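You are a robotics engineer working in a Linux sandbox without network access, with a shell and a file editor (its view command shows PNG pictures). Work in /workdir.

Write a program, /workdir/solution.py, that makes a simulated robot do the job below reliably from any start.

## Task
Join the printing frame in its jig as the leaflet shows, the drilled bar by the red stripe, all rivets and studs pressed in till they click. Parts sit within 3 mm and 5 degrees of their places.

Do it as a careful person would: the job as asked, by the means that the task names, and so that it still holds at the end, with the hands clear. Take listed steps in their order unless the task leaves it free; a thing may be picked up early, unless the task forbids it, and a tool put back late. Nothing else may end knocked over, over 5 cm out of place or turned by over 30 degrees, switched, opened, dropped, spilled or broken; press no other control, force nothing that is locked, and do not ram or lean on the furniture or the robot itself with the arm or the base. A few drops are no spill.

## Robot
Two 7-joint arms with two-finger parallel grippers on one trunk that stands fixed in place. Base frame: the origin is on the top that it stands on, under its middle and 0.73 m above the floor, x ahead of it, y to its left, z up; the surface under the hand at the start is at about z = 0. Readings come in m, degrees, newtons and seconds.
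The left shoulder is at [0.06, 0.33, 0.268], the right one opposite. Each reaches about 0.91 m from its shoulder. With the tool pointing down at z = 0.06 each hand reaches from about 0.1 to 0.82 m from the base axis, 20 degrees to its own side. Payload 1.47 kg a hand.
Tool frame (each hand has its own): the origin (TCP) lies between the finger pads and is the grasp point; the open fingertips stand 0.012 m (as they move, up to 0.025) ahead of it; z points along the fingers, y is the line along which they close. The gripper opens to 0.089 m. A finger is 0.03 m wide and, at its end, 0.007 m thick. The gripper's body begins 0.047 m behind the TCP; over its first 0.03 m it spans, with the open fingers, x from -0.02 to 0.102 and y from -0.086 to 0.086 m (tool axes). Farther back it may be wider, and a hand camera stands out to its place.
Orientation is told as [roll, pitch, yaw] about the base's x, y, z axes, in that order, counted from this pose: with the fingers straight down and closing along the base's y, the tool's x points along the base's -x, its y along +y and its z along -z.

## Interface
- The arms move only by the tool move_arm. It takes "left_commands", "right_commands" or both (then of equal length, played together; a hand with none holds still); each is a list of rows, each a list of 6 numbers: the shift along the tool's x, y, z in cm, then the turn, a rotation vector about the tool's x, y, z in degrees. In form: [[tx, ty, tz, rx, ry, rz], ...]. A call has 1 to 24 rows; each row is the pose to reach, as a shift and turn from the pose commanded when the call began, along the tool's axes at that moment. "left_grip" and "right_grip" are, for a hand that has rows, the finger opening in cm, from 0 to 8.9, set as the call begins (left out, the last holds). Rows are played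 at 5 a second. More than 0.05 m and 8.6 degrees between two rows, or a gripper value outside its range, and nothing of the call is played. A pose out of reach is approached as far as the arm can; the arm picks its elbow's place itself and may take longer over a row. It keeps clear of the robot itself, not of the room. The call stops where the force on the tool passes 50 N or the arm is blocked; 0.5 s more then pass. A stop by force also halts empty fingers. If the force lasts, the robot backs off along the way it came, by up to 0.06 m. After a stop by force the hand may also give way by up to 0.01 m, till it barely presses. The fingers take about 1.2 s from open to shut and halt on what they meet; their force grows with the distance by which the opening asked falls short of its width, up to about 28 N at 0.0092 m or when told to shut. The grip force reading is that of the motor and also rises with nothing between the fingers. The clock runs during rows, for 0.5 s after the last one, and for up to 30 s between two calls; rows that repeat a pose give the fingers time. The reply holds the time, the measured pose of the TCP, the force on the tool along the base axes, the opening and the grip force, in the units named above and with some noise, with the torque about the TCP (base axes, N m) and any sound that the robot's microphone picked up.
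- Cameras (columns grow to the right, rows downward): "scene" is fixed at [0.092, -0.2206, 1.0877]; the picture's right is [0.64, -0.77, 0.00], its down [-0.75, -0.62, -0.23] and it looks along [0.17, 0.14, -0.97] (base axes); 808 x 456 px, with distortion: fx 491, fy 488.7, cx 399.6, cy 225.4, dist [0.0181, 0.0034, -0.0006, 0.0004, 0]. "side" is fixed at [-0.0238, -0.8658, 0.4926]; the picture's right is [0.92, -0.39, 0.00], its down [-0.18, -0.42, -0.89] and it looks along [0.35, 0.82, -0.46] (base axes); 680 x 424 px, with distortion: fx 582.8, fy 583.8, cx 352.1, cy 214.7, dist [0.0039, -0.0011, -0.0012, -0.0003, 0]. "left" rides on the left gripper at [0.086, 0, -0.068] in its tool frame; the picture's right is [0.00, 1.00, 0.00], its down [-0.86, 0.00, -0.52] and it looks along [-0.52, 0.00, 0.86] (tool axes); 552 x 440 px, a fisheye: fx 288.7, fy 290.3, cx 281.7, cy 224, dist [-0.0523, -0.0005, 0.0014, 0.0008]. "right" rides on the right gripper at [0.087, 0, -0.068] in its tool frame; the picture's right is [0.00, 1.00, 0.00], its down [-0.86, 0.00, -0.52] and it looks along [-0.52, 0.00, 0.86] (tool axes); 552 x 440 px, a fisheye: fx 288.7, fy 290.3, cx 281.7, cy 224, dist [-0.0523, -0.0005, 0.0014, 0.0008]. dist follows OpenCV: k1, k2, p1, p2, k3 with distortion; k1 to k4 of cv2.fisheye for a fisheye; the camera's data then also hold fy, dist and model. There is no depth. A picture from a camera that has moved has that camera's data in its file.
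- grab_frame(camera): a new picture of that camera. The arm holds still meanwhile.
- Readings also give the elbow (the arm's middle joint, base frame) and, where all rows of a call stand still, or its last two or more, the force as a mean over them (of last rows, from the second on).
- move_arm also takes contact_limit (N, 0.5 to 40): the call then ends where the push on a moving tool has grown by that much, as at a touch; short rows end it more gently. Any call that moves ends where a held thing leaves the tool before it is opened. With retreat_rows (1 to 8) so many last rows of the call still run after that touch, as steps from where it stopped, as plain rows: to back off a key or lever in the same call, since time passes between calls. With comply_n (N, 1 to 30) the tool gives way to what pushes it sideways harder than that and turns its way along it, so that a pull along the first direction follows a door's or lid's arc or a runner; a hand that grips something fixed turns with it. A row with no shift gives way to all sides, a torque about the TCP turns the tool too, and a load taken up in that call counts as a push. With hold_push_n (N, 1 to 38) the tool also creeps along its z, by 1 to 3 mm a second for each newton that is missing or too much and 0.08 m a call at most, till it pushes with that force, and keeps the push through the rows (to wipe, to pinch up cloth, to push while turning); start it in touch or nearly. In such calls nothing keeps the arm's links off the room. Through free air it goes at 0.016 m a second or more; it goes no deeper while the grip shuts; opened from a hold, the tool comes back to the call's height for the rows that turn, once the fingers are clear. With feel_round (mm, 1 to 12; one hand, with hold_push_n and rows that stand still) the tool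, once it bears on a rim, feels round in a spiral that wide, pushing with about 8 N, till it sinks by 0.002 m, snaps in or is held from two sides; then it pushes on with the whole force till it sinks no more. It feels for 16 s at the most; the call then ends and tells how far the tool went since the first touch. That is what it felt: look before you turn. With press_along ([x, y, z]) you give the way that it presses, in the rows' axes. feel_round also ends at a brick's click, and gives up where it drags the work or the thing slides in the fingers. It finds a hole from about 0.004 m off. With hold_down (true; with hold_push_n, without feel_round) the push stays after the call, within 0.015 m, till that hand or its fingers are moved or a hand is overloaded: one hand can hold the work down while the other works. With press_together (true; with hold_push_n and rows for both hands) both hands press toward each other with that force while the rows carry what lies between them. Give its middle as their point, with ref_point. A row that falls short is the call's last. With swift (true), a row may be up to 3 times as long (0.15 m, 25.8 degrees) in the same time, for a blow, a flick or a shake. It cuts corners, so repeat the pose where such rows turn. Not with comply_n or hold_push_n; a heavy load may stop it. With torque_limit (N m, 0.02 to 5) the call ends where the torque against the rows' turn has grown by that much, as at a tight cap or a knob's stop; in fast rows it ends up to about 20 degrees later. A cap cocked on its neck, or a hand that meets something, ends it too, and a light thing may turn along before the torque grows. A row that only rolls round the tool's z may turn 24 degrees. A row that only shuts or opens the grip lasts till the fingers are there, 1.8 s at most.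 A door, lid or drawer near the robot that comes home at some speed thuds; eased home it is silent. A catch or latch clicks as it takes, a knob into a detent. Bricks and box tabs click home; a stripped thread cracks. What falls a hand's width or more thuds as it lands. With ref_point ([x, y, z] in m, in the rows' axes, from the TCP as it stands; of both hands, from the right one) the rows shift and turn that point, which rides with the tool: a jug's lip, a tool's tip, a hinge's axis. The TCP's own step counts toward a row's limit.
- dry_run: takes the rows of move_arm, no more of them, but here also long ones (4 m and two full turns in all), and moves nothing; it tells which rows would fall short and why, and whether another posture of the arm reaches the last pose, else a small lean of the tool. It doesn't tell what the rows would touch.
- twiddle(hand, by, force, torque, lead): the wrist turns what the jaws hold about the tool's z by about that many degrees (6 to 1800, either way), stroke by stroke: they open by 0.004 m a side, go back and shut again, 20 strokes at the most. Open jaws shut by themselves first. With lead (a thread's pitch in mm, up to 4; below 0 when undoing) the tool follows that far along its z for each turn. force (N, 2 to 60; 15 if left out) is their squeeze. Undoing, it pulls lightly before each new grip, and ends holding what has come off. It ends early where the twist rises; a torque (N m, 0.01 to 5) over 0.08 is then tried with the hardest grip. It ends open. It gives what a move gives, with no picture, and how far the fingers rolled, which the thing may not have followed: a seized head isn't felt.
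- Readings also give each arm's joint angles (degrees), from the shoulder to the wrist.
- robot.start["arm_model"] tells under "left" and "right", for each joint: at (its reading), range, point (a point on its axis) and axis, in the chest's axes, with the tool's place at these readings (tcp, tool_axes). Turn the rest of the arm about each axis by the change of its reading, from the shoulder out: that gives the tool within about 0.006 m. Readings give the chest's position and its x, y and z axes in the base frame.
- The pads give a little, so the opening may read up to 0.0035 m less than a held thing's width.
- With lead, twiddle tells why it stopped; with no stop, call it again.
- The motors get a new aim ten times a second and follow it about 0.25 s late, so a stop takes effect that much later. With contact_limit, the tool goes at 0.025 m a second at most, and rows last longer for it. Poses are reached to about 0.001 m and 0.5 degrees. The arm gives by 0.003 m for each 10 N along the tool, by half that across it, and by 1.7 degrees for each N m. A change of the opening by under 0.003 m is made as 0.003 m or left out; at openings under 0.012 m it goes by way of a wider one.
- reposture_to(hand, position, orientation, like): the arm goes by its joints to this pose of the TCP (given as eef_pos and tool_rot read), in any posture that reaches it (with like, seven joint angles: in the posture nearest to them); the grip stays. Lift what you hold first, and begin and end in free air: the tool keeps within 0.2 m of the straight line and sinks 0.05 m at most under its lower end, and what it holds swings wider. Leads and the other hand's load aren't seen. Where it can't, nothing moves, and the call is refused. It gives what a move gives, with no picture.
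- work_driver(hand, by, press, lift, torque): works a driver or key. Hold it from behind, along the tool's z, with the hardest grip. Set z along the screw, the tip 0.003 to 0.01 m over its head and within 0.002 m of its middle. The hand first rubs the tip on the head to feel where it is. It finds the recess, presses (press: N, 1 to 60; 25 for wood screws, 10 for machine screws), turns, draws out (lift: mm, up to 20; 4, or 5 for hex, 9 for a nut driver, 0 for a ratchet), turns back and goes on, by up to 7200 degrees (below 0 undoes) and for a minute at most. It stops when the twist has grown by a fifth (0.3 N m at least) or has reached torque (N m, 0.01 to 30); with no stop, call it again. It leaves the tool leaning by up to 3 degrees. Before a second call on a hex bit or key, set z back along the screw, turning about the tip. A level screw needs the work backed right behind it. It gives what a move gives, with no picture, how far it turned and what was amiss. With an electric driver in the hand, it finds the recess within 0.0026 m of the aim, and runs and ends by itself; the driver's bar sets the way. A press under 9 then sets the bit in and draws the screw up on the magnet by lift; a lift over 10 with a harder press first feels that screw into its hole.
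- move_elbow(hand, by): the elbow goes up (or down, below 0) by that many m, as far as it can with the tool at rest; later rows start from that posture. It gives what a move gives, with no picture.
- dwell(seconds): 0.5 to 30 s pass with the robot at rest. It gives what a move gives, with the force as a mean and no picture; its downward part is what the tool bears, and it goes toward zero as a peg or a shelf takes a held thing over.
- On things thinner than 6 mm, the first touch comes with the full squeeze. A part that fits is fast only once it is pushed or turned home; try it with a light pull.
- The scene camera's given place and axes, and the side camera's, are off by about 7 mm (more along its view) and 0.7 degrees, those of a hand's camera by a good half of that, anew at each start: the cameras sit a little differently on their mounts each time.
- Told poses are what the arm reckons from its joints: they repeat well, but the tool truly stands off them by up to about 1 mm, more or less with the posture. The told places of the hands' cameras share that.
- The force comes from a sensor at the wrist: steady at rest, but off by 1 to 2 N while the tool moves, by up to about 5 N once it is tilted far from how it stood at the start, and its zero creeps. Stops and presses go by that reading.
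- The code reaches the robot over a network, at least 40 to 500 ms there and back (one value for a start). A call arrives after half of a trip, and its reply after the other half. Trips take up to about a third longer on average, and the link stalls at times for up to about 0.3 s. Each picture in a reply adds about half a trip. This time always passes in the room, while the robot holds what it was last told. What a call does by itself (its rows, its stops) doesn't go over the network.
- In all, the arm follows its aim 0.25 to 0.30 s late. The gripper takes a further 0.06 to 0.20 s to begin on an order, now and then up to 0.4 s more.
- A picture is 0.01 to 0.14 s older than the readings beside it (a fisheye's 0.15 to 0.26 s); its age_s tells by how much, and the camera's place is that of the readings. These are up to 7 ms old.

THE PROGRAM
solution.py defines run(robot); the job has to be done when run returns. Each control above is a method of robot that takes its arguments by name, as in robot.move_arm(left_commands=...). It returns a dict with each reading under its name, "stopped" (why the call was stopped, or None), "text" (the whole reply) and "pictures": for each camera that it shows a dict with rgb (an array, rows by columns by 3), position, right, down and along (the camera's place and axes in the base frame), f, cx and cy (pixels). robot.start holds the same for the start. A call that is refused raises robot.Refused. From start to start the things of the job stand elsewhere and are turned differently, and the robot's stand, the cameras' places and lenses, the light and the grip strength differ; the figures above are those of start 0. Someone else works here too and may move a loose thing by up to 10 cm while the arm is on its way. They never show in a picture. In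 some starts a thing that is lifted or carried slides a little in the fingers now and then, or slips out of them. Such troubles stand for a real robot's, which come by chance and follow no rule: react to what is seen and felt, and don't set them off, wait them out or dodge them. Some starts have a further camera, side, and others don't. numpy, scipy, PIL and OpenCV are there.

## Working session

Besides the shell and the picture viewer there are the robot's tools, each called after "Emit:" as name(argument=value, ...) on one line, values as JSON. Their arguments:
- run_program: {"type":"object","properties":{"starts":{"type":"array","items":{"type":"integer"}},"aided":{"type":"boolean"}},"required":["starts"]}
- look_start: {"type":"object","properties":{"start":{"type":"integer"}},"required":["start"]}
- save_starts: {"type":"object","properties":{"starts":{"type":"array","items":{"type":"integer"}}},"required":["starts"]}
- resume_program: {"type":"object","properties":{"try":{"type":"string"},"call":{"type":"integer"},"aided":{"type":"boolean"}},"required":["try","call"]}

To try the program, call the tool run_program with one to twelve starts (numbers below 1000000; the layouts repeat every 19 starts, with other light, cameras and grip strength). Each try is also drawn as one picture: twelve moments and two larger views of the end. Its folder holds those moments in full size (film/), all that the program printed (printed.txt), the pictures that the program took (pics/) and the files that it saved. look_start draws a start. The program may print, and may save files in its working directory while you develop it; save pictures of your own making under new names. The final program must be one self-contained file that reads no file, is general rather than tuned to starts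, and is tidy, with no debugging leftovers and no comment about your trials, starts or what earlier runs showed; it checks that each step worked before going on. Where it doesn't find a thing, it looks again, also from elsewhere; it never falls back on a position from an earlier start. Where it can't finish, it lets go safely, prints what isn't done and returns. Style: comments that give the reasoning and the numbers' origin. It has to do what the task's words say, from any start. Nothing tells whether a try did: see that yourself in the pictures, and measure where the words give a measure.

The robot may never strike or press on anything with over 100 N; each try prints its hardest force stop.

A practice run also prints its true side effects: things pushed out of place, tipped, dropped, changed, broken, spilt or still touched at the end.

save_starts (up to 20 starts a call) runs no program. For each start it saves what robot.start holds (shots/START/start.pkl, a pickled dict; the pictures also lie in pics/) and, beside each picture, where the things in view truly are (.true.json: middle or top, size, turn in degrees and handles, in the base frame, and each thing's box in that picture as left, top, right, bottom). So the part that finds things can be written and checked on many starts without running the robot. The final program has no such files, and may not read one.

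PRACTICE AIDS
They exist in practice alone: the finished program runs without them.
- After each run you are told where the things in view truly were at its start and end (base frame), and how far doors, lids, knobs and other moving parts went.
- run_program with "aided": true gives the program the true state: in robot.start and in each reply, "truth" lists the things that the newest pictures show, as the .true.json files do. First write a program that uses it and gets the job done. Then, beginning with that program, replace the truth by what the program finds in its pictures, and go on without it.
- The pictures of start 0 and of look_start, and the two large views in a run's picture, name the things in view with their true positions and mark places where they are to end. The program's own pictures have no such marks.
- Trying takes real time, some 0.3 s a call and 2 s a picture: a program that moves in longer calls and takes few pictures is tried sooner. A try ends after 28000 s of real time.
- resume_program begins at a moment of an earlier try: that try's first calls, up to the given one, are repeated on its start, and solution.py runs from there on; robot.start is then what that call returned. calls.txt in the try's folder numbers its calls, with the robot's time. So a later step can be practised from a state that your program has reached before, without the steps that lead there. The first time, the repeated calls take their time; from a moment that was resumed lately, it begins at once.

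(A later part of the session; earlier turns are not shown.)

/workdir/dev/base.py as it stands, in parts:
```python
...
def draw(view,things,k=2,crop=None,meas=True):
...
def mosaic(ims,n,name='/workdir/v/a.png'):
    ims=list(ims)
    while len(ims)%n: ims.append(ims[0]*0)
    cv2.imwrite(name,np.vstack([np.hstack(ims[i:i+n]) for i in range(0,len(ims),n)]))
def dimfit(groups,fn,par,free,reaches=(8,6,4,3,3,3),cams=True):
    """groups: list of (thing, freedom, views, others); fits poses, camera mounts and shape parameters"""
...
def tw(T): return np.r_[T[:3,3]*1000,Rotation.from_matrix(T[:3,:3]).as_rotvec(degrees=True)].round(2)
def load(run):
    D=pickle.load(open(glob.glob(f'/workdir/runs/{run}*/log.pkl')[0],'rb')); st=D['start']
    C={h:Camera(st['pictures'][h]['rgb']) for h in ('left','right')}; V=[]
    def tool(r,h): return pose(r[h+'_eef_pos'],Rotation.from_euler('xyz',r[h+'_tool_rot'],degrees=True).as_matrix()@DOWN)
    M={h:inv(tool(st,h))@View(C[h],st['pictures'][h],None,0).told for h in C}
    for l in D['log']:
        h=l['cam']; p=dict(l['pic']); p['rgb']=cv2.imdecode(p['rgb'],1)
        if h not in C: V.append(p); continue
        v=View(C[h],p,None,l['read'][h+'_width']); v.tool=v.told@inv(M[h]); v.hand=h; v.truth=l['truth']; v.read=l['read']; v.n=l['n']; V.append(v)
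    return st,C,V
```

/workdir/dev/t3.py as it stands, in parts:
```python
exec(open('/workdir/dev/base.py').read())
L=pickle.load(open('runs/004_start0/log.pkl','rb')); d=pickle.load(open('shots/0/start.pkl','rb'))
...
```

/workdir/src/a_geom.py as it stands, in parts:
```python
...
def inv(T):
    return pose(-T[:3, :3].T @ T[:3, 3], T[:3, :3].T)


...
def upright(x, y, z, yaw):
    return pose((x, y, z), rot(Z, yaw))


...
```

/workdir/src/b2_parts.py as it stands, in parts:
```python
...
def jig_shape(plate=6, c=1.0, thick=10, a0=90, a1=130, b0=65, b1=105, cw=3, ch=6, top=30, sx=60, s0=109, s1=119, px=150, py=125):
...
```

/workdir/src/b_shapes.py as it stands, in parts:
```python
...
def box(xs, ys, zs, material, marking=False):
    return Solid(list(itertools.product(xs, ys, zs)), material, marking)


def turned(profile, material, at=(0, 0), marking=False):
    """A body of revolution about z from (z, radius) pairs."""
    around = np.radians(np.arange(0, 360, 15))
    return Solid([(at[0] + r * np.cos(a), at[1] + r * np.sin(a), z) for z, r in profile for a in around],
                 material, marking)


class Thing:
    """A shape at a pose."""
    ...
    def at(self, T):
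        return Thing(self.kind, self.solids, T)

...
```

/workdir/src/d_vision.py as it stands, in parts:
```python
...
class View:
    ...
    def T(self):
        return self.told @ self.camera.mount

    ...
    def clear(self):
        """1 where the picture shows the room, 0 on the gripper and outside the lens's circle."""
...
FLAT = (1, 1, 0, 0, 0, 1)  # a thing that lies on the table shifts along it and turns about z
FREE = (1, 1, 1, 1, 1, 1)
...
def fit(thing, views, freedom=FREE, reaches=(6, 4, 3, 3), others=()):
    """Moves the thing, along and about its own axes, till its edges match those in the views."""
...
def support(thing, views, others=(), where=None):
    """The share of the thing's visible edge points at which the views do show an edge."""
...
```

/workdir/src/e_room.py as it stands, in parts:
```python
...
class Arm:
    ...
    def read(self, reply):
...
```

Emit:
run_program(starts=[12,15,9,17], aided=true)

```text
start 12: the program ran to its end; ended at 165 s after 123 calls; force stops 0; side effects: none; picture: runs/007_start12/film.png
truly, at the start (base frame, m): frame jig middle [0.308, -0.011, 0.015], turned -90.0 degrees; short bar middle [0.257, 0.434, 0.013], turned 180.0 degrees; drilled long bar middle [0.289, 0.311, 0.021], turned -2.0 degrees; short bar middle [0.287, 0.253, 0.021], turned -2.0 degrees; plain long bar middle [0.285, 0.195, 0.021], turned -2.0 degrees; black push rivet middle [0.259, -0.222, 0.007], turned -166.0 degrees; black push rivet middle [0.257, -0.406, 0.007], turned -115.0 degrees; black push rivet middle [0.361, -0.225, 0.007], turned 43.0 degrees; black push rivet middle [0.351, -0.383, 0.016], turned 179.0 degrees; red register stud middle [0.397, -0.295, 0.036], turned -94.0 degrees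; red register stud middle [0.394, -0.354, 0.036], turned -94.0 degrees; frame leaflet middle [0.594, -0.005, 0.133], turned -96.0 degrees; rivet board middle [0.331, -0.32, 0.017], turned -94.0 degrees
truly, at the end (base frame, m): frame jig middle [0.308, -0.011, 0.015], turned -90.0 degrees; short bar middle [0.257, 0.434, 0.013], turned 180.0 degrees; drilled long bar middle [0.289, 0.311, 0.021], turned -2.0 degrees; short bar middle [0.287, 0.253, 0.021], turned -2.0 degrees; plain long bar middle [0.285, 0.195, 0.021], turned -2.0 degrees; black push rivet middle [0.259, -0.222, 0.007], turned -166.0 degrees; black push rivet middle [0.257, -0.406, 0.007], turned -115.0 degrees; black push rivet middle [0.361, -0.225, 0.007], turned 43.0 degrees; black push rivet middle [0.351, -0.383, 0.016], turned 179.0 degrees; red register stud middle [0.397, -0.295, 0.036], turned -94.0 degrees; red register stud middle [0.394, -0.354, 0.036], turned -94.0 degrees; rivet board middle [0.331, -0.32, 0.017], turned -94.0 degrees; timber board middle [0.291, 0.282, 0.009], turned -92.0 degrees; frame leaflet middle [0.594, -0.005, 0.133], turned -96.0 degrees

start 15: the program ran to its end; ended at 193 s after 123 calls; force stops 0; side effects: none; picture: runs/007_start15/film.png
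truly, at the start (base frame, m): frame jig middle [0.281, -0.032, 0.015], turned -108.0 degrees; short bar middle [0.241, 0.417, 0.02], turned 161.0 degrees; drilled long bar middle [0.305, 0.322, 0.021], turned -1.0 degrees; short bar middle [0.338, 0.263, 0.021], turned -2.0 degrees; plain long bar middle [0.302, 0.206, 0.021], turned -1.0 degrees; black push rivet middle [0.305, -0.297, 0.012], turned 84.0 degrees; black push rivet middle [0.316, -0.402, 0.028], turned -81.0 degrees; black push rivet middle [0.389, -0.294, 0.016], turned -17.0 degrees; black push rivet middle [0.358, -0.434, 0.015], turned -51.0 degrees; red register stud middle [0.435, -0.322, 0.036], turned -81.0 degrees; red register stud middle [0.444, -0.382, 0.036], turned -81.0 degrees; frame leaflet middle [0.579, 0.023, 0.133], turned -92.0 degrees; rivet board middle [0.375, -0.362, 0.017], turned -81.0 degrees; timber board middle [0.307, 0.293, 0.009], turned -91.0 degrees
truly, at the end (base frame, m): frame jig middle [0.281, -0.032, 0.015], turned -108.0 degrees; short bar middle [0.241, 0.417, 0.02], turned 161.0 degrees; drilled long bar middle [0.305, 0.322, 0.021], turned -1.0 degrees; short bar middle [0.338, 0.263, 0.021], turned -2.0 degrees; plain long bar middle [0.302, 0.206, 0.021], turned -1.0 degrees; black push rivet middle [0.305, -0.297, 0.012], turned 84.0 degrees; black push rivet middle [0.316, -0.402, 0.028], turned -81.0 degrees; black push rivet middle [0.389, -0.294, 0.016], turned -17.0 degrees; black push rivet middle [0.358, -0.434, 0.015], turned -51.0 degrees; red register stud middle [0.435, -0.322, 0.036], turned -81.0 degrees; red register stud middle [0.444, -0.382, 0.036], turned -81.0 degrees; rivet board middle [0.375, -0.362, 0.017], turned -81.0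 degrees; timber board middle [0.307, 0.293, 0.009], turned -91.0 degrees; frame leaflet middle [0.579, 0.023, 0.133], turned -92.0 degrees

start 9: the program ran to its end; ended at 152 s after 120 calls; force stops 0; side effects: none; picture: runs/007_start9/film.png
truly, at the start (base frame, m): frame jig middle [0.338, -0.009, 0.015], turned -173.0 degrees; short bar middle [0.289, 0.399, 0.021], turned 10.0 degrees; drilled long bar middle [0.299, 0.342, 0.021], turned 10.0 degrees; short bar middle [0.309, 0.285, 0.021], turned 10.0 degrees; plain long bar middle [0.32, 0.228, 0.021], turned 10.0 degrees; black push rivet middle [0.285, -0.167, 0.016], turned 155.0 degrees; black push rivet middle [0.301, -0.33, 0.012], turned -105.0 degrees; black push rivet middle [0.345, -0.227, 0.028], turned -89.0 degrees; black push rivet middle [0.397, -0.364, 0.007], turned 134.0 degrees; red register stud middle [0.41, -0.225, 0.036], turned -89.0 degrees; red register stud middle [0.411, -0.285, 0.036], turned -89.0 degrees; rivet board middle [0.346, -0.257, 0.017], turned -89.0 degrees; frame leaflet middle [0.637, 0.031, 0.133], turned -96.0 degrees; timber board middle [0.307, 0.314, 0.009], turned -80.0 degrees
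truly, at the end (base frame, m): frame jig middle [0.338, -0.009, 0.015], turned -173.0 degrees; short bar middle [0.289, 0.399, 0.021], turned 10.0 degrees; drilled long bar middle [0.299, 0.342, 0.021], turned 10.0 degrees; short bar middle [0.309, 0.285, 0.021], turned 10.0 degrees; plain long bar middle [0.32, 0.228, 0.021], turned 10.0 degrees; black push rivet middle [0.285, -0.167, 0.016], turned 155.0 degrees; black push rivet middle [0.301, -0.33, 0.012], turned -105.0 degrees; black push rivet middle [0.345, -0.227, 0.028], turned -89.0 degrees; black push rivet middle [0.397, -0.364, 0.007], turned 134.0 degrees; red register stud middle [0.41, -0.225, 0.036], turned -89.0 degrees; red register stud middle [0.411, -0.285, 0.036], turned -89.0 degrees; rivet board middle [0.346, -0.257, 0.017], turned -89.0 degrees; timber board middle [0.307, 0.314, 0.009], turned -80.0 degrees; frame leaflet middle [0.637, 0.031, 0.133], turned -96.0 degrees

start 17: the program ran to its end; ended at 153 s after 116 calls; force stops 0; side effects: none; picture: runs/007_start17/film.png
truly, at the start (base frame, m): frame jig middle [0.308, -0.011, 0.015], turned -90.0 degrees; short bar middle [0.277, 0.418, 0.021], turned -4.0 degrees; drilled long bar middle [0.288, 0.337, 0.021], turned -13.0 degrees; short bar middle [0.275, 0.281, 0.021], turned -13.0 degrees; plain long bar middle [0.263, 0.224, 0.021], turned -13.0 degrees; black push rivet middle [0.313, -0.314, 0.028], turned -118.0 degrees; black push rivet middle [0.26, -0.405, 0.011], turned -124.0 degrees; black push rivet middle [0.272, -0.208, 0.007], turned 72.0 degrees; black push rivet middle [0.354, -0.436, 0.016], turned 175.0 degrees; red register stud middle [0.428, -0.375, 0.036], turned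 -118.0 degrees; red register stud middle [0.4, -0.428, 0.036], turned -118.0 degrees; frame leaflet middle [0.59, 0.021, 0.133], turned -84.0 degrees; rivet board middle [0.357, -0.371, 0.017], turned -118.0 degrees
truly, at the end (base frame, m): frame jig middle [0.308, -0.011, 0.015], turned -90.0 degrees; short bar middle [0.277, 0.418, 0.021], turned -4.0 degrees; drilled long bar middle [0.288, 0.337, 0.021], turned -13.0 degrees; short bar middle [0.275, 0.281, 0.021], turned -13.0 degrees; plain long bar middle [0.263, 0.224, 0.021], turned -13.0 degrees; black push rivet middle [0.313, -0.314, 0.028], turned -118.0 degrees; black push rivet middle [0.26, -0.405, 0.011], turned -124.0 degrees; black push rivet middle [0.272, -0.208, 0.007], turned 72.0 degrees; black push rivet middle [0.354, -0.436, 0.016], turned 175.0 degrees; red register stud middle [0.428, -0.375, 0.036], turned -118.0 degrees; red register stud middle [0.4, -0.428, 0.036], turned -118.0 degrees; rivet board middle [0.357, -0.371, 0.017], turned -118.0 degrees; timber board middle [0.285, 0.308, 0.009], turned -103.0 degrees; frame leaflet middle [0.59, 0.021, 0.133], turned -84.0 degrees
```

```bash
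cd /workdir; grep -h -E "^T|tight|refus" runs/007*/trace.txt; python3 - <<'E'
s=open('dev/base.py').read()
s=s.replace("    return st,C,V\n","    return st,C,V\n") 
open('dev/base.py','w').write(s)
E
cat > dev/shp.py <<'E'
def bar_shape(half=130, lap=26, tongue=12, hole=117, r=4, mid=0, w=13, h=12, top=False):
    s=1 if top else -1
    solids=[box((lap-half,half-lap),(-w,w),(-h,h),'wood')]
    for e in (-1,1):
        solids.append(box((e*(half-lap),e*half),(-w,w),(s*h,s*(h-tongue)),'wood'))
        solids.append(turned([(s*(h+0.05),r),(s*(h-tongue-0.05),r)],'hole',(e*hole,0),True))
        if mid: solids.append(turned([(h+0.05,r),(-h-0.05,r)],'hole',(e*mid,0),True))
    return solids
def pin_shape(mat='black',R=8,H=11,ch=1,cr=1,r=3.5,L=20,tc=2,tr=1):
    return [turned([(0,R),(H-ch,R),(H,R-cr)],mat),turned([(0,r),(tc-L,r),(-L,r-tr)],mat)]
def board_shape(a=70,b=110,z=9,c=50,d=90,top=32,hx=30,hy=65,r=4):
    return [box((-a,a),(-b,b),(0,z),'timber'),box((-c,c),(-d,d),(z,top),'wood')]+[turned([(top-1,r),(top+0.05,r)],'hole',(x*hx,y*hy),True) for x in(-1,1) for y in(-1,0,1)]
E
cat > dev/t4.py <<'E'
exec(open('/workdir/dev/base.py').read()); exec(open('/workdir/dev/shp.py').read())
G=[];RS={}
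par=dict(plate=12,c=1.0,thick=10,a0=93,a1=129,b0=68,b1=104,cw=3,ch=6,top=30,sx=70,s0=111,s1=121,px=150,py=125)
for n in (12,15,9,17):
    st,C,V=load(f'007_start{n}'); tr={t['name']:t for t in st['truth']}; t=tr['frame jig']
    J=Thing('jig',jig_shape(**par),upright(*t['centre'][:2],0,t['yaw']))
    vs=[v for h in('left','right') for v in [v for v in V if v.hand==h][:5]]
    G.append((J,FLAT,vs,[])); RS[n]=(st,C,V,J,t)
par=dimfit(G,jig_shape,par,['c','thick','a0','a1','b0','b1','cw','ch','top','sx','s0','s1','px','py'])
for n,(st,C,V,J,t) in RS.items(): print(n,tw(J.T),t['centre'],t['yaw'],[tw(c.mount) for c in C.values()])
pickle.dump({n:({h:c.mount for h,c in C.items()},J.T) for n,(st,C,V,J,t) in RS.items()},open('/workdir/v/mounts.pkl','wb'))
print(RS[12][0]['truth'][1]); print(RS[12][0]['truth'][5])
E
python3 dev/t4.py
```

```text
tight
T the left arm can't reach [0.23 0.44 0.15]
T the left arm can't reach [0.27 0.44 0.15]
hits 0.75 {'plate': 12.0, 'c': 1.33, 'thick': 9.57, 'a0': 93.5, 'a1': 128.86, 'b0': 68.59, 'b1': 103.81, 'cw': 2.6, 'ch': 3.33, 'top': 29.99, 'sx': 70.23, 's0': 110.98, 's1': 121.3, 'px': 149.65, 'py': 124.74}
12 [308.27 -10.69   0.     0.     0.   -89.89] [0.308, -0.011, 0.015] -90.0 [array([ 2.84, -2.25, -6.28, -0.13,  0.2 ,  0.04]), array([ 1.39,  2.57, -0.21, -0.25,  0.05, -0.14])]
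15 [ 281.18  -33.38    0.     -0.     -0.   -107.57] [0.281, -0.032, 0.015] -108.0 [array([-0.79, -4.71, -0.04, -0.24,  0.23, -0.47]), array([-1.27,  1.46, -3.  , -0.54,  0.21, -0.15])]
9 [ 338.01   -9.18    0.     -0.     -0.   -173.16] [0.338, -0.009, 0.015] -173.0 [array([1.46, 1.68, 3.04, 0.3 , 0.07, 0.23]), array([-1.92,  0.6 ,  2.28, -0.39,  0.04,  0.41])]
17 [307.73 -11.11   0.    -0.    -0.   -90.11] [0.308, -0.011, 0.015] -90.0 [array([ 2.93,  0.24, -0.21,  0.05,  0.42,  0.39]), array([ 1.53,  3.61,  9.28, -0.16, -0.31,  0.16])]
{'name': 'short bar', 'centre': [0.257, 0.434, 0.013], 'size': [0.21, 0.026, 0.024], 'yaw': 180.0, 'tilt': 90, 'foot_top_z': [0.0, 0.026]}
{'name': 'black push rivet', 'centre': [0.259, -0.222, 0.007], 'size': [0.016, 0.016, 0.031], 'yaw': -166.0, 'tilt': 78, 'foot_top_z': [-0.006, 0.019]}
```

```bash
cd /workdir && cat >> dev/t4.py <<'E'
for n,(st,C,V,J,t) in RS.items():
    for h in C:
        vs=[v for v in V if v.hand==h][:5]
        print(n,h,[tuple(np.round((tw(fit(J.at(J.T.copy()),[v],FLAT,(3,3)).T)-tw(J.T))[[0,1,5]],2).tolist()) for v in vs])
st,C,V,J,t=RS[15]; a=[draw(v,[J],2)[:660] for v in (V[0],V[3])]
st,C,V,J,t=RS[17]; r=[v for v in V if v.hand=='right']; a+=[draw(v,[J],2)[:660] for v in (r[2],r[-1])]
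mosaic(a,2)
E
python3 dev/t4.py | tail -8
```

```text
12 left [(-0.09, 0.44, -0.03), (-0.37, -0.03, -0.02), (0.09, 0.69, -0.04), (-0.05, 0.22, 0.01), (-0.07, 0.17, -0.01)]
12 right [(-0.02, -0.39, 0.03), (0.12, 0.06, 0.04), (0.01, -0.32, 0.02), (0.12, -0.26, 0.01), (0.08, -0.16, 0.02)]
15 left [(-0.04, 0.01, -0.02), (-0.51, -0.13, -0.01), (-0.07, 0.09, 0.01), (0.03, 0.12, 0.0), (-0.14, -0.32, -0.01)]
15 right [(-0.48, -2.86, -0.04), (0.65, 0.41, 0.11), (-0.08, 0.15, 0.0), (2.78, -0.46, 0.06), (2.94, -1.96, 0.04)]
9 left [(0.45, 0.27, 0.01), (-0.56, -0.57, -0.02), (0.01, 0.16, -0.04), (0.43, 0.16, -0.04), (0.05, -0.29, 0.07)]
9 right [(0.29, -0.07, 0.02), (-0.36, -0.11, 0.0), (0.08, 0.27, 0.04), (0.13, -0.01, -0.02), (-0.23, 0.19, 0.04)]
17 left [(-0.12, -0.05, 0.01), (-0.51, -0.48, 0.08), (-0.12, 0.06, 0.02), (-0.19, -0.24, 0.02), (-0.43, -0.2, 0.0)]
17 right [(0.03, 0.13, 0.02), (0.3, -0.02, -0.04), (0.24, 0.13, 0.01), (0.13, 0.21, 0.0), (0.27, 0.08, 0.01)]
```

View /workdir/v/a.png

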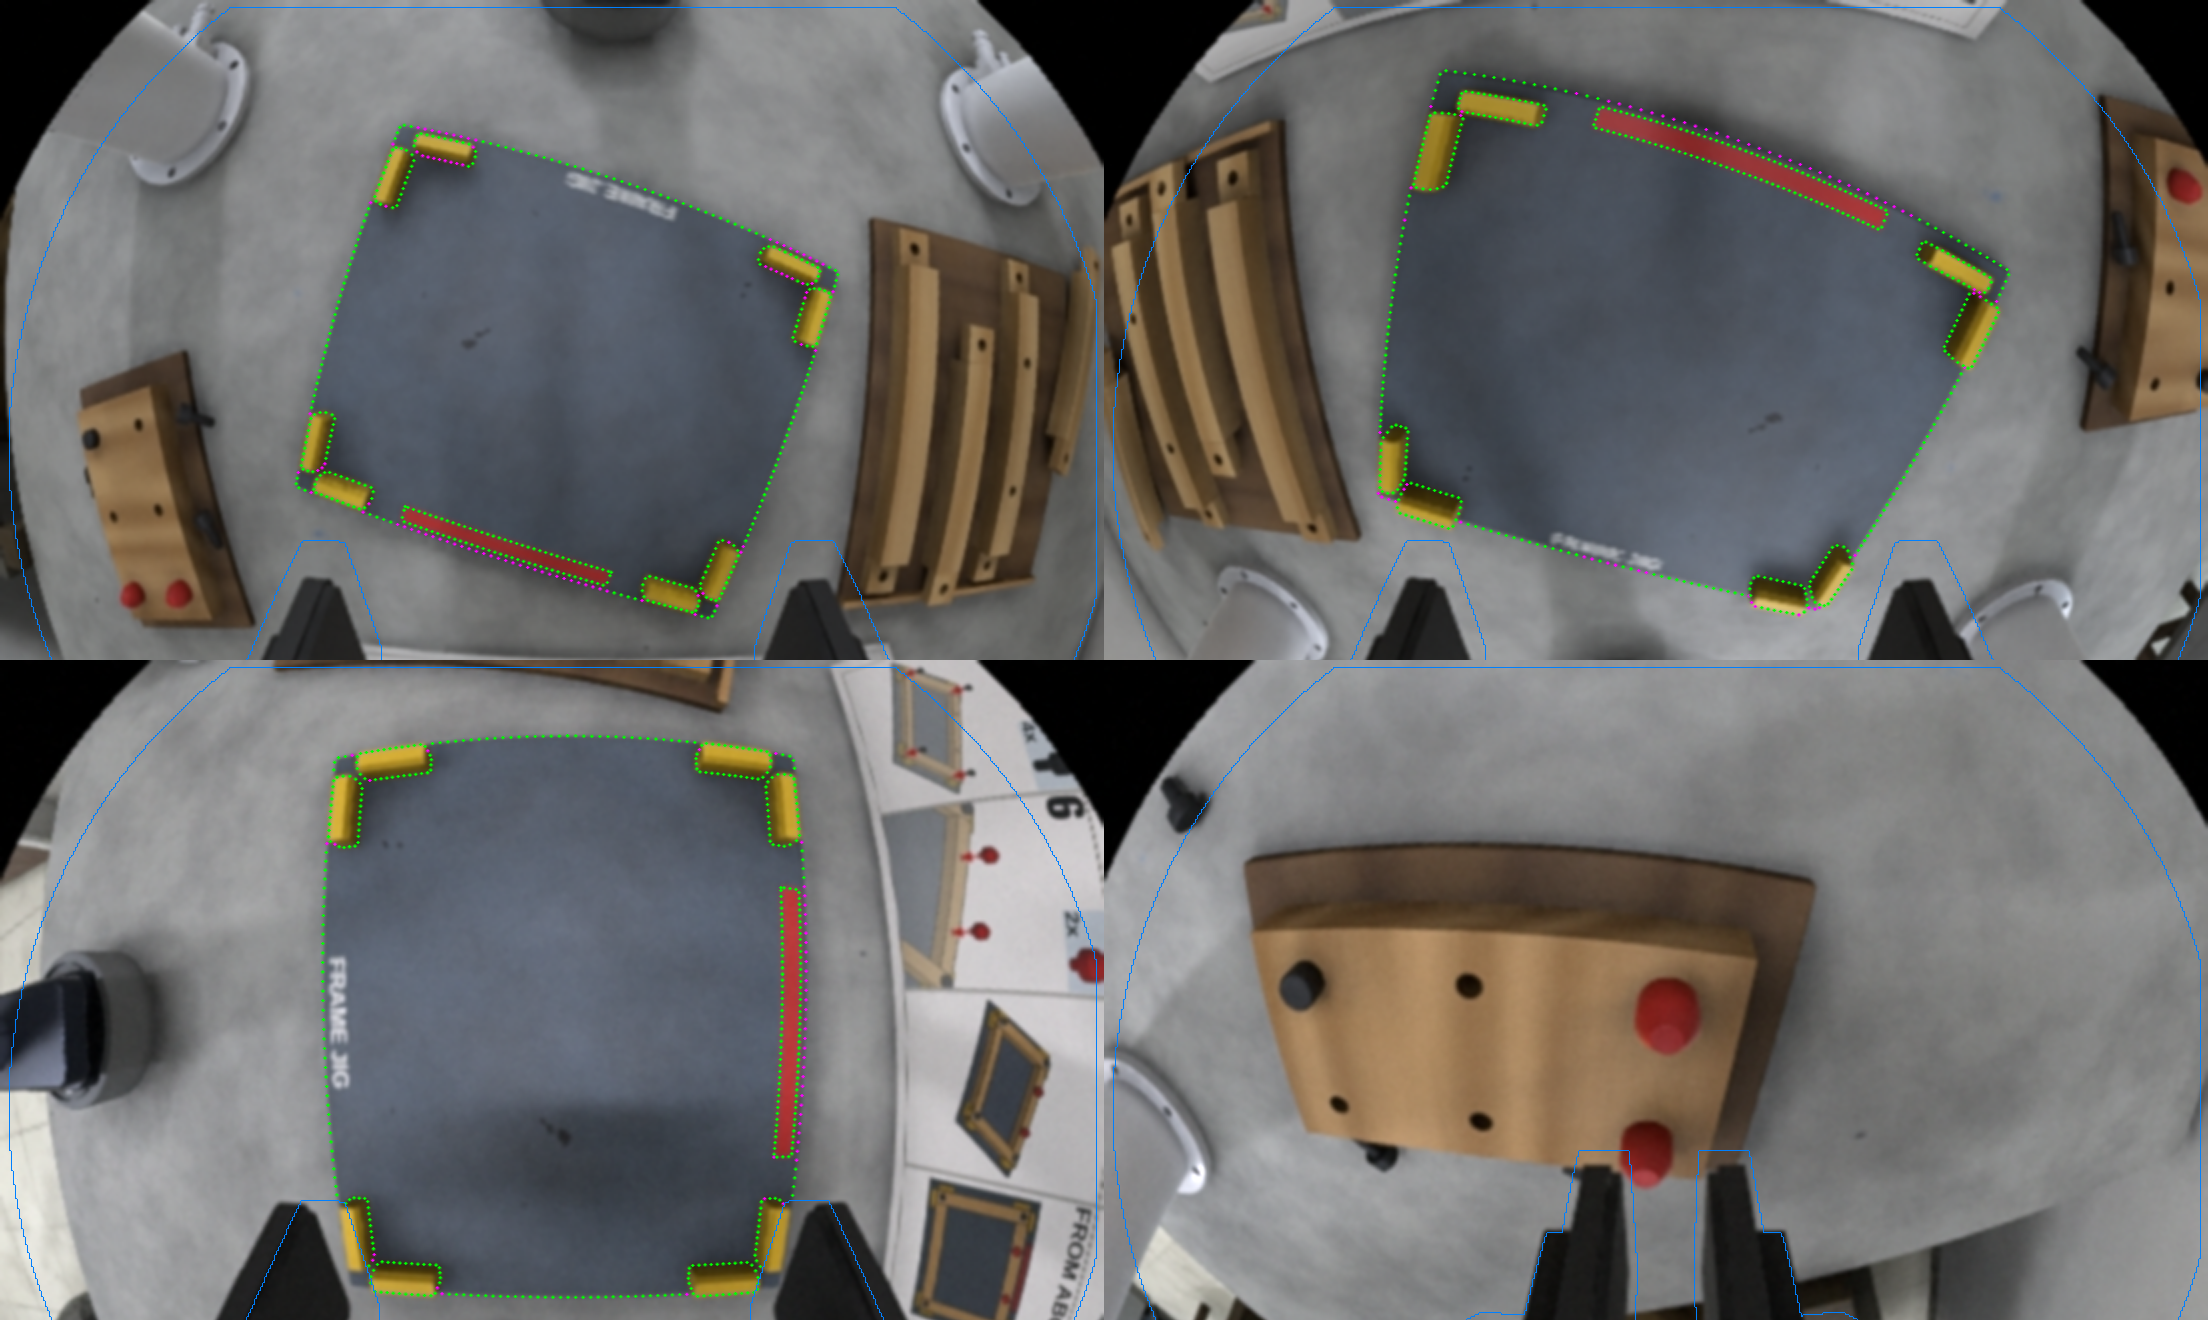

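```bash
cd /workdir && cat > dev/t4.py <<'E'
exec(open('/workdir/dev/base.py').read()); exec(open('/workdir/dev/shp.py').read())
G=[];RS={}
par=dict(plate=12,c=1.3,thick=9.6,a0=93.5,a1=129,b0=68.5,b1=104,cw=2.6,ch=3.5,top=30,sx=70,s0=111,s1=121,px=150,py=125)
for n in (12,15,9,17):
    st,C,V=load(f'007_start{n}'); tr={t['name']:t for t in st['truth']}; t=tr['frame jig']
    J=Thing('jig',jig_shape(**par),upright(*t['centre'][:2],0,t['yaw']))
    vs=[v for h in('left','right') for v in [v for v in V if v.hand==h][:5]]
    dimfit([(J,FLAT,vs,[])],jig_shape,dict(par),[],(14,14,10,10,8,6,4,3))
    for v in V: v.maps.clear()
    G.append((J,FLAT,vs,[])); RS[n]=(st,C,V,J,t)
par=dimfit(G,jig_shape,par,['c','thick','a0','a1','b0','b1','cw','ch','top','sx','s0','s1','px','py'],(3,3,3,3,3,3))
for n,(st,C,V,J,t) in RS.items(): print(n,tw(J.T),t['centre'],t['yaw'],[tw(c.mount) for c in C.values()])
pickle.dump({n:({h:c.mount for h,c in C.items()},J.T) for n,(st,C,V,J,t) in RS.items()},open('/workdir/v/mounts.pkl','wb'))
E
python3 dev/t4.py; cat >> dev/base.py <<'E'
def loadcal(n,run='007'):
    st,C,V=load(f'{run}_start{n}'); M,JT=pickle.load(open('/workdir/v/mounts.pkl','rb'))[n]
    for h in C: C[h].mount=M[h]
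    return st,[v for v in V if v.hand=='left'],[v for v in V if v.hand=='right'],JT
E
cat > dev/t5.py <<'E'
exec(open('/workdir/dev/base.py').read()); exec(open('/workdir/dev/shp.py').read())
GL=[];GS=[];GB=[];ims=[]
pl=dict(half=130,lap=26,tongue=12,hole=117,r=4,mid=55,w=13,h=12); ps=dict(half=105,lap=26,tongue=12,hole=92,r=4,w=13,h=12)
short=lambda **p: bar_shape(top=True,**p); pb=dict(a=70,b=110,z=9,c=50,d=90,top=32,hx=30,hy=65,r=4)
for n in (12,15,9,17):
    st,L,R,JT=loadcal(n); bars=[]
    for t in st['truth']:
        if 'bar' in t['name'] and t.get('tilt',0)<2:
            sh=short(**ps) if 'short' in t['name'] else bar_shape(**{**pl,'mid':55*('drilled' in t['name'])})
            bars.append(Thing(t['name'],sh,upright(*t['centre'],t['yaw'])))
        if t['name']=='rivet board':
            b=Thing('b',board_shape(**pb),upright(*t['centre'][:2],0,t['yaw'])); GB.append((b,FLAT,R[5:],[]))
    for b in bars:
        oth=[o for o in bars if o is not b]; fit(b,L[5:],FLAT,others=oth)
        if 'drilled' in b.kind: GL.append((b,FLAT,L[5:],oth))
        if 'short' in b.kind: GS.append((b,FLAT,L[5:],oth))
    if n==9: keep=(L,bars,R,GB[-1][0])
dimfit(GL,bar_shape,pl,['mid'],(14,14,10,8,6,4,3),cams=False)
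dimfit(GL,bar_shape,pl,list(pl),(3,3,3,3,3),cams=False)
dimfit(GS,short,ps,list(ps),(3,3,3,3,3),cams=False)
dimfit(GB,board_shape,pb,list(pb),(10,8,6,4,3,3,3),cams=False)
L,bars,R,b=keep
mosaic([draw(L[8],bars)[:660],draw(L[11],bars)[:660],draw(R[6],[b])[:660],draw(R[-1],[b])[:660]],2)
E
python3 dev/t5.py
```

```text
hits 0.77 {'plate': 12.0, 'c': 1.3, 'thick': 9.6, 'a0': 93.5, 'a1': 129.0, 'b0': 68.5, 'b1': 104.0, 'cw': 2.6, 'ch': 3.5, 'top': 30.0, 'sx': 70.0, 's0': 111.0, 's1': 121.0, 'px': 150.0, 'py': 125.0}
hits 0.65 {'plate': 12.0, 'c': 1.3, 'thick': 9.6, 'a0': 93.5, 'a1': 129.0, 'b0': 68.5, 'b1': 104.0, 'cw': 2.6, 'ch': 3.5, 'top': 30.0, 'sx': 70.0, 's0': 111.0, 's1': 121.0, 'px': 150.0, 'py': 125.0}
hits 0.74 {'plate': 12.0, 'c': 1.3, 'thick': 9.6, 'a0': 93.5, 'a1': 129.0, 'b0': 68.5, 'b1': 104.0, 'cw': 2.6, 'ch': 3.5, 'top': 30.0, 'sx': 70.0, 's0': 111.0, 's1': 121.0, 'px': 150.0, 'py': 125.0}
hits 0.80 {'plate': 12.0, 'c': 1.3, 'thick': 9.6, 'a0': 93.5, 'a1': 129.0, 'b0': 68.5, 'b1': 104.0, 'cw': 2.6, 'ch': 3.5, 'top': 30.0, 'sx': 70.0, 's0': 111.0, 's1': 121.0, 'px': 150.0, 'py': 125.0}
hits 0.76 {'plate': 12.0, 'c': 1.36, 'thick': 9.54, 'a0': 93.52, 'a1': 128.86, 'b0': 68.59, 'b1': 103.81, 'cw': 2.29, 'ch': 3.67, 'top': 30.04, 'sx': 70.23, 's0': 111.0, 's1': 121.32, 'px': 149.68, 'py': 124.79}
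12 [308.28 -10.68   0.     0.     0.   -89.87] [0.308, -0.011, 0.015] -90.0 [array([ 2.99, -2.32, -6.36, -0.15,  0.18,  0.02]), array([ 1.3 ,  2.6 , -0.26, -0.25,  0.06, -0.15])]
15 [ 281.24  -33.54    0.     -0.     -0.   -107.43] [0.281, -0.032, 0.015] -108.0 [array([-0.68, -5.  , -0.21, -0.29,  0.23, -0.61]), array([-3.75,  2.94, -2.05, -0.38,  0.74, -0.34])]
9 [ 338.02   -9.18    0.     -0.     -0.   -173.15] [0.338, -0.009, 0.015] -173.0 [array([1.51, 1.68, 2.99, 0.3 , 0.06, 0.23]), array([-1.99,  0.68,  2.24, -0.38,  0.05,  0.4 ])]
17 [307.74 -11.12   0.    -0.    -0.   -90.09] [0.308, -0.011, 0.015] -90.0 [array([ 3.27,  0.18, -0.27,  0.04,  0.37,  0.35]), array([ 1.47,  3.64,  9.23, -0.15, -0.29,  0.14])]
hits 0.73 {'half': 130.0, 'lap': 26.0, 'tongue': 12.0, 'hole': 117.0, 'r': 4.0, 'mid': 49.89, 'w': 13.0, 'h': 12.0}
hits 0.73 {'half': 130.0, 'lap': 26.64, 'tongue': 12.47, 'hole': 116.91, 'r': 3.81, 'mid': 49.9, 'w': 13.08, 'h': 12.39}
hits 0.71 {'half': 104.93, 'lap': 26.68, 'tongue': 10.92, 'hole': 91.99, 'r': 4.16, 'w': 13.02, 'h': 12.13}
hits 0.59 {'a': 69.63, 'b': 109.75, 'z': 8.88, 'c': 49.91, 'd': 89.82, 'top': 33.08, 'hx': 30.01, 'hy': 65.24, 'r': 4.31}
```

View /workdir/v/a.png

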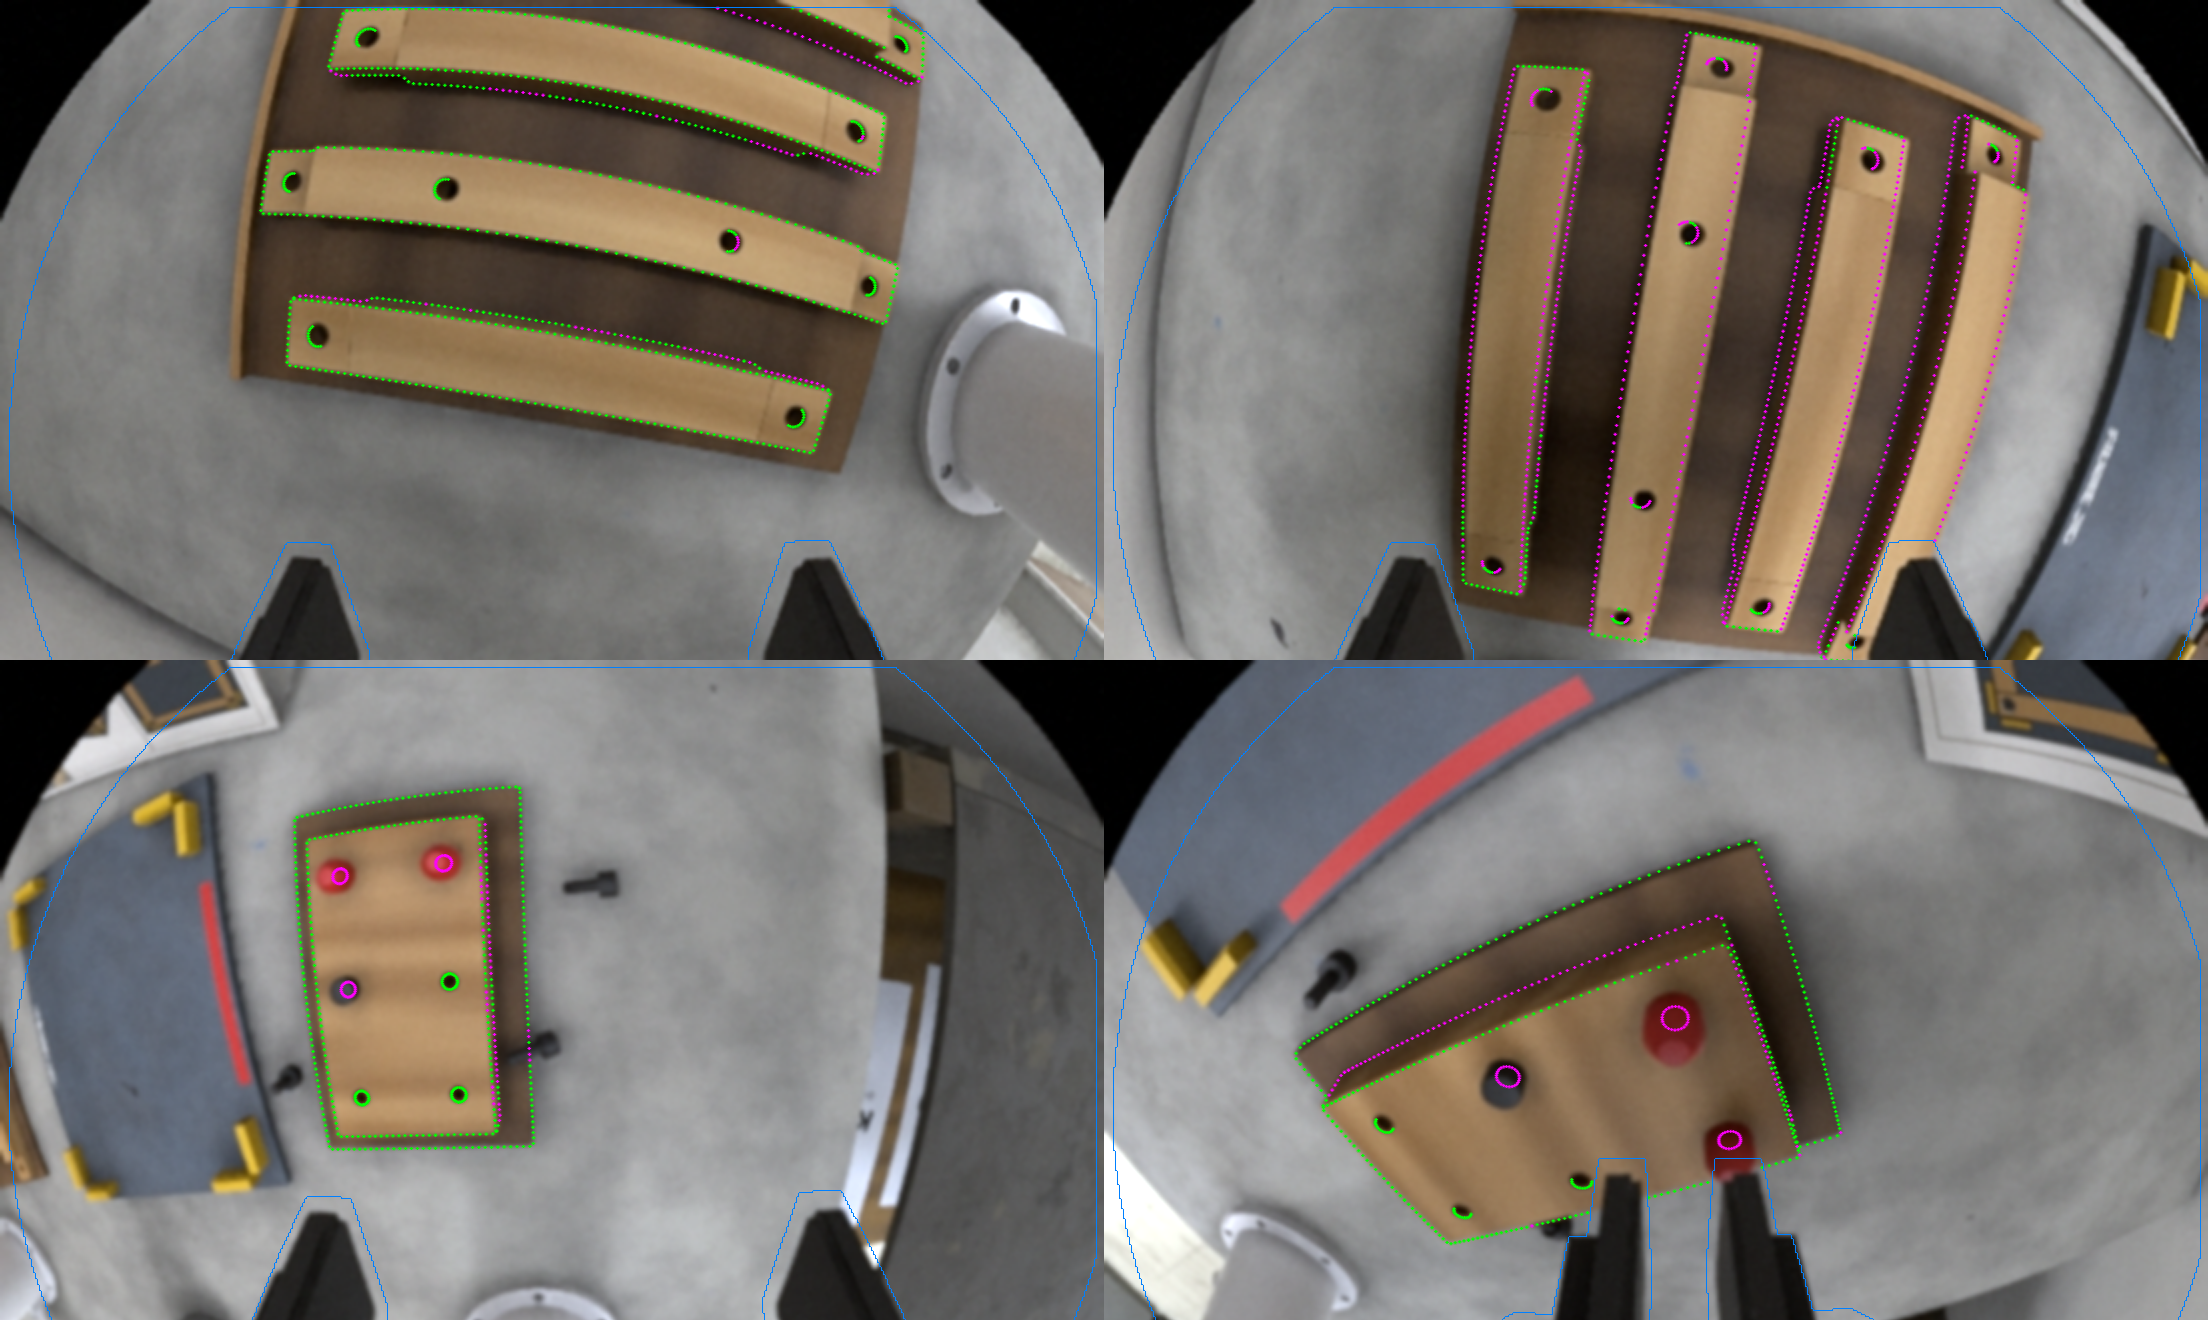

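```bash
cd /workdir && cat > dev/t4.py <<'E'
exec(open('/workdir/dev/base.py').read()); exec(open('/workdir/dev/shp.py').read())
par=dict(plate=12,c=1.3,thick=9.6,a0=93.5,a1=129,b0=68.5,b1=104,cw=2.6,ch=3.5,top=30,sx=70,s0=111,s1=121,px=150,py=125)
out={}
for n in (12,15,9,17):
    st,C,V=load(f'007_start{n}'); tr={t['name']:t for t in st['truth']}; t=tr['frame jig']
    for h in C:
        J=Thing('jig',jig_shape(**par),upright(*t['centre'][:2],0,t['yaw']))
        vs=[v for v in V if v.hand==h][:5]
        dimfit([(J,FLAT,vs,[])],jig_shape,dict(par),[],(14,14,10,10,8,6,4,3))
        print(n,h,tw(J.T),t['centre'],tw(C[h].mount))
        print('   ',[tuple(np.round((tw(fit(J.at(J.T.copy()),[v],FREE,(3,3,3)).T)-tw(J.T))[[0,1,2,5]],1).tolist()) for v in vs])
    out[n]=({h:c.mount for h,c in C.items()},J.T)
pickle.dump(out,open('/workdir/v/mounts.pkl','wb'))
E
python3 dev/t4.py | cut -c1-170 | sed 's/{.*//'
```

```text
hits 0.76 
12 left [308.26 -10.38   0.    -0.    -0.   -90.23] [0.308, -0.011, 0.015] [ 3.35 -1.93 -6.28 -0.08  0.08  0.34]
    [(-0.1, 0.1, -0.3, 0.0), (-0.5, -0.2, 0.5, -0.0), (0.2, 0.4, -0.1, -0.0), (-0.0, -0.1, -0.3, 0.0), (-0.1, -0.2, -0.0, 0.0)]
hits 0.81 
12 right [308.45 -10.91   0.     0.     0.   -89.59] [0.308, -0.011, 0.015] [ 1.2   2.71 -0.41 -0.24  0.12 -0.41]
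    [(-0.2, -0.2, 0.0, 0.0), (-0.1, 0.3, 0.4, 0.0), (-0.2, -0.2, -0.0, 0.0), (0.0, 0.0, -0.4, 0.0), (-0.0, 0.1, 0.2, -0.0)]
hits 0.82 
15 left [ 281.16  -33.47    0.     -0.     -0.   -107.96] [0.281, -0.032, 0.015] [-0.43 -4.43 -0.16 -0.2   0.11 -0.1 ]
    [(0.1, -0.0, -0.2, -0.0), (-0.5, 0.0, -0.0, 0.0), (0.1, 0.3, -0.0, -0.0), (0.1, 0.1, 0.1, 0.0), (-0.1, -0.2, -0.1, -0.0)]
hits 0.70 
15 right [ 282.78  -34.52    0.     -0.     -0.   -106.2 ] [0.281, -0.032, 0.015] [-1.53  1.76 -2.9  -0.73  0.66 -1.41]
    [(-0.5, -0.4, -0.2, -0.1), (0.8, 1.7, 0.7, -0.1), (-0.7, 0.1, -0.5, -0.1), (0.1, -0.4, -0.1, 0.0), (0.1, 0.6, 0.7, -0.0)]
hits 0.75 
9 left [ 338.05   -9.38    0.     -0.     -0.   -173.35] [0.338, -0.009, 0.015] [ 1.91  1.71  2.93  0.3  -0.04  0.41]
    [(0.5, 0.4, -0.4, 0.0), (-0.7, -0.5, 0.1, -0.1), (-0.3, 0.3, -0.1, -0.0), (0.3, 0.1, -0.2, -0.0), (0.1, -0.4, -0.3, 0.1)]
hits 0.73 
9 right [ 338.02   -9.2     0.     -0.     -0.   -173.  ] [0.338, -0.009, 0.015] [-2.27  0.55  2.19 -0.4   0.12  0.27]
    [(0.2, -0.1, -0.2, 0.0), (-0.3, -0.0, 0.4, -0.0), (0.1, 0.2, 0.2, 0.0), (0.1, -0.1, -0.1, 0.0), (-0.3, 0.0, -0.1, 0.0)]
hits 0.79 
17 left [307.52 -11.27   0.    -0.    -0.   -90.27] [0.308, -0.011, 0.015] [ 3.68  0.86 -0.2   0.15  0.28  0.53]
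    [(0.1, 0.0, -0.2, 0.0), (-0.3, -0.1, 0.2, 0.0), (0.1, 0.3, 0.0, 0.0), (0.1, -0.1, -0.1, 0.0), (-0.1, -0.1, -0.2, -0.0)]
hits 0.83 
17 right [308.07 -11.     0.    -0.    -0.   -90.06] [0.308, -0.011, 0.015] [ 1.67  3.43  9.   -0.2  -0.31  0.1 ]
    [(-0.2, 0.1, -0.0, 0.0), (-0.1, -0.1, 0.4, -0.0), (0.0, 0.1, -0.0, 0.0), (-0.0, 0.0, -0.1, 0.0), (-0.0, -0.1, -0.0, 0.0)]
```

```bash
cd /workdir && cat > dev/t6.py <<'E'
exec(open('/workdir/dev/base.py').read()); exec(open('/workdir/dev/shp.py').read())
par=dict(plate=12,c=1.3,thick=9.6,a0=93.5,a1=129,b0=68.5,b1=104,cw=2.6,ch=3.5,top=30,sx=70,s0=111,s1=121,px=150,py=125)
st,C,V=load('007_start15'); t=[t for t in st['truth'] if 'jig' in t['name']][0]
J=Thing('jig',jig_shape(**par),upright(*t['centre'][:2],0,t['yaw'])); ims=[]
for h in C:
  for v in [v for v in V if v.hand==h][:5]:
    j=fit(J.at(J.T.copy()),[v],FREE,(14,10,8,6,4,3,3)); m=inv(v.told)@J.T@inv(j.T)@v.told
    print(h,tw(m),'%.2f'%support(j,[v]),np.round(v.read[h+'_joint angles']),v.read[h+'_ft_force'])
    if h=='right': ims.append(draw(v,[j],1.5)[:520])
mosaic(ims[:4],2)
E
python3 dev/t6.py
```

```text
left [ 0.9  -4.4  -0.35 -0.17  0.13 -0.08] 0.77 [  18.    5.   29.  105.   12.   84. -135.] [0.2, 0.7, -0.2]
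left [ 0.46 -4.59  0.65 -0.38  0.11 -0.03] 0.77 [ 35.   8.  47. 117. -25.  70. -47.] [0.4, -0.3, 0.6]
left [ 0.04 -4.01 -0.08 -0.35  0.07 -0.08] 0.85 [ 47. -25.   3. 149.  21.  42. -54.] [-0.2, -0.4, -1.1]
left [-1.33 -5.15 -0.04 -0.38  0.02 -0.09] 0.83 [ 35.  -4.  20. 124.   1.  60.  54.] [0.1, -0.1, -0.1]
left [ 0.25 -5.88 -0.6  -0.17 -0.09 -0.1 ] 0.84 [ 58.  12.  10. 104. -13.  81. 152.] [0.4, 0.0, 1.1]
right [ 2.77  3.15 -3.   -0.32  0.18  0.24] 0.73 [  26.   -4.   15.  114.   14.   85. -143.] [0.4, 0.0, -0.1]
right [ 0.78  1.37 -4.18 -0.4  -0.2   0.18] 0.80 [ 52.  -6.  25. 130. -17.  65. -54.] [-0.4, 0.2, 0.9]
right [ 2.94  2.14 -3.46 -0.23 -0.61  0.08] 0.78 [ 41. -35.   1. 156.  21.  47. -61.] [0.2, 0.1, -0.3]
right [-0.96  2.26 -2.22 -0.95 -0.25  0.15] 0.77 [ 33. -14.  16. 135.   5.  59.  46.] [0.0, -0.1, 0.2]
right [ 0.72  3.23 -1.87 -0.86  0.24  0.33] 0.80 [ 58.   1.   6. 118. -12.  78. 149.] [-0.7, -0.2, 0.6]
```

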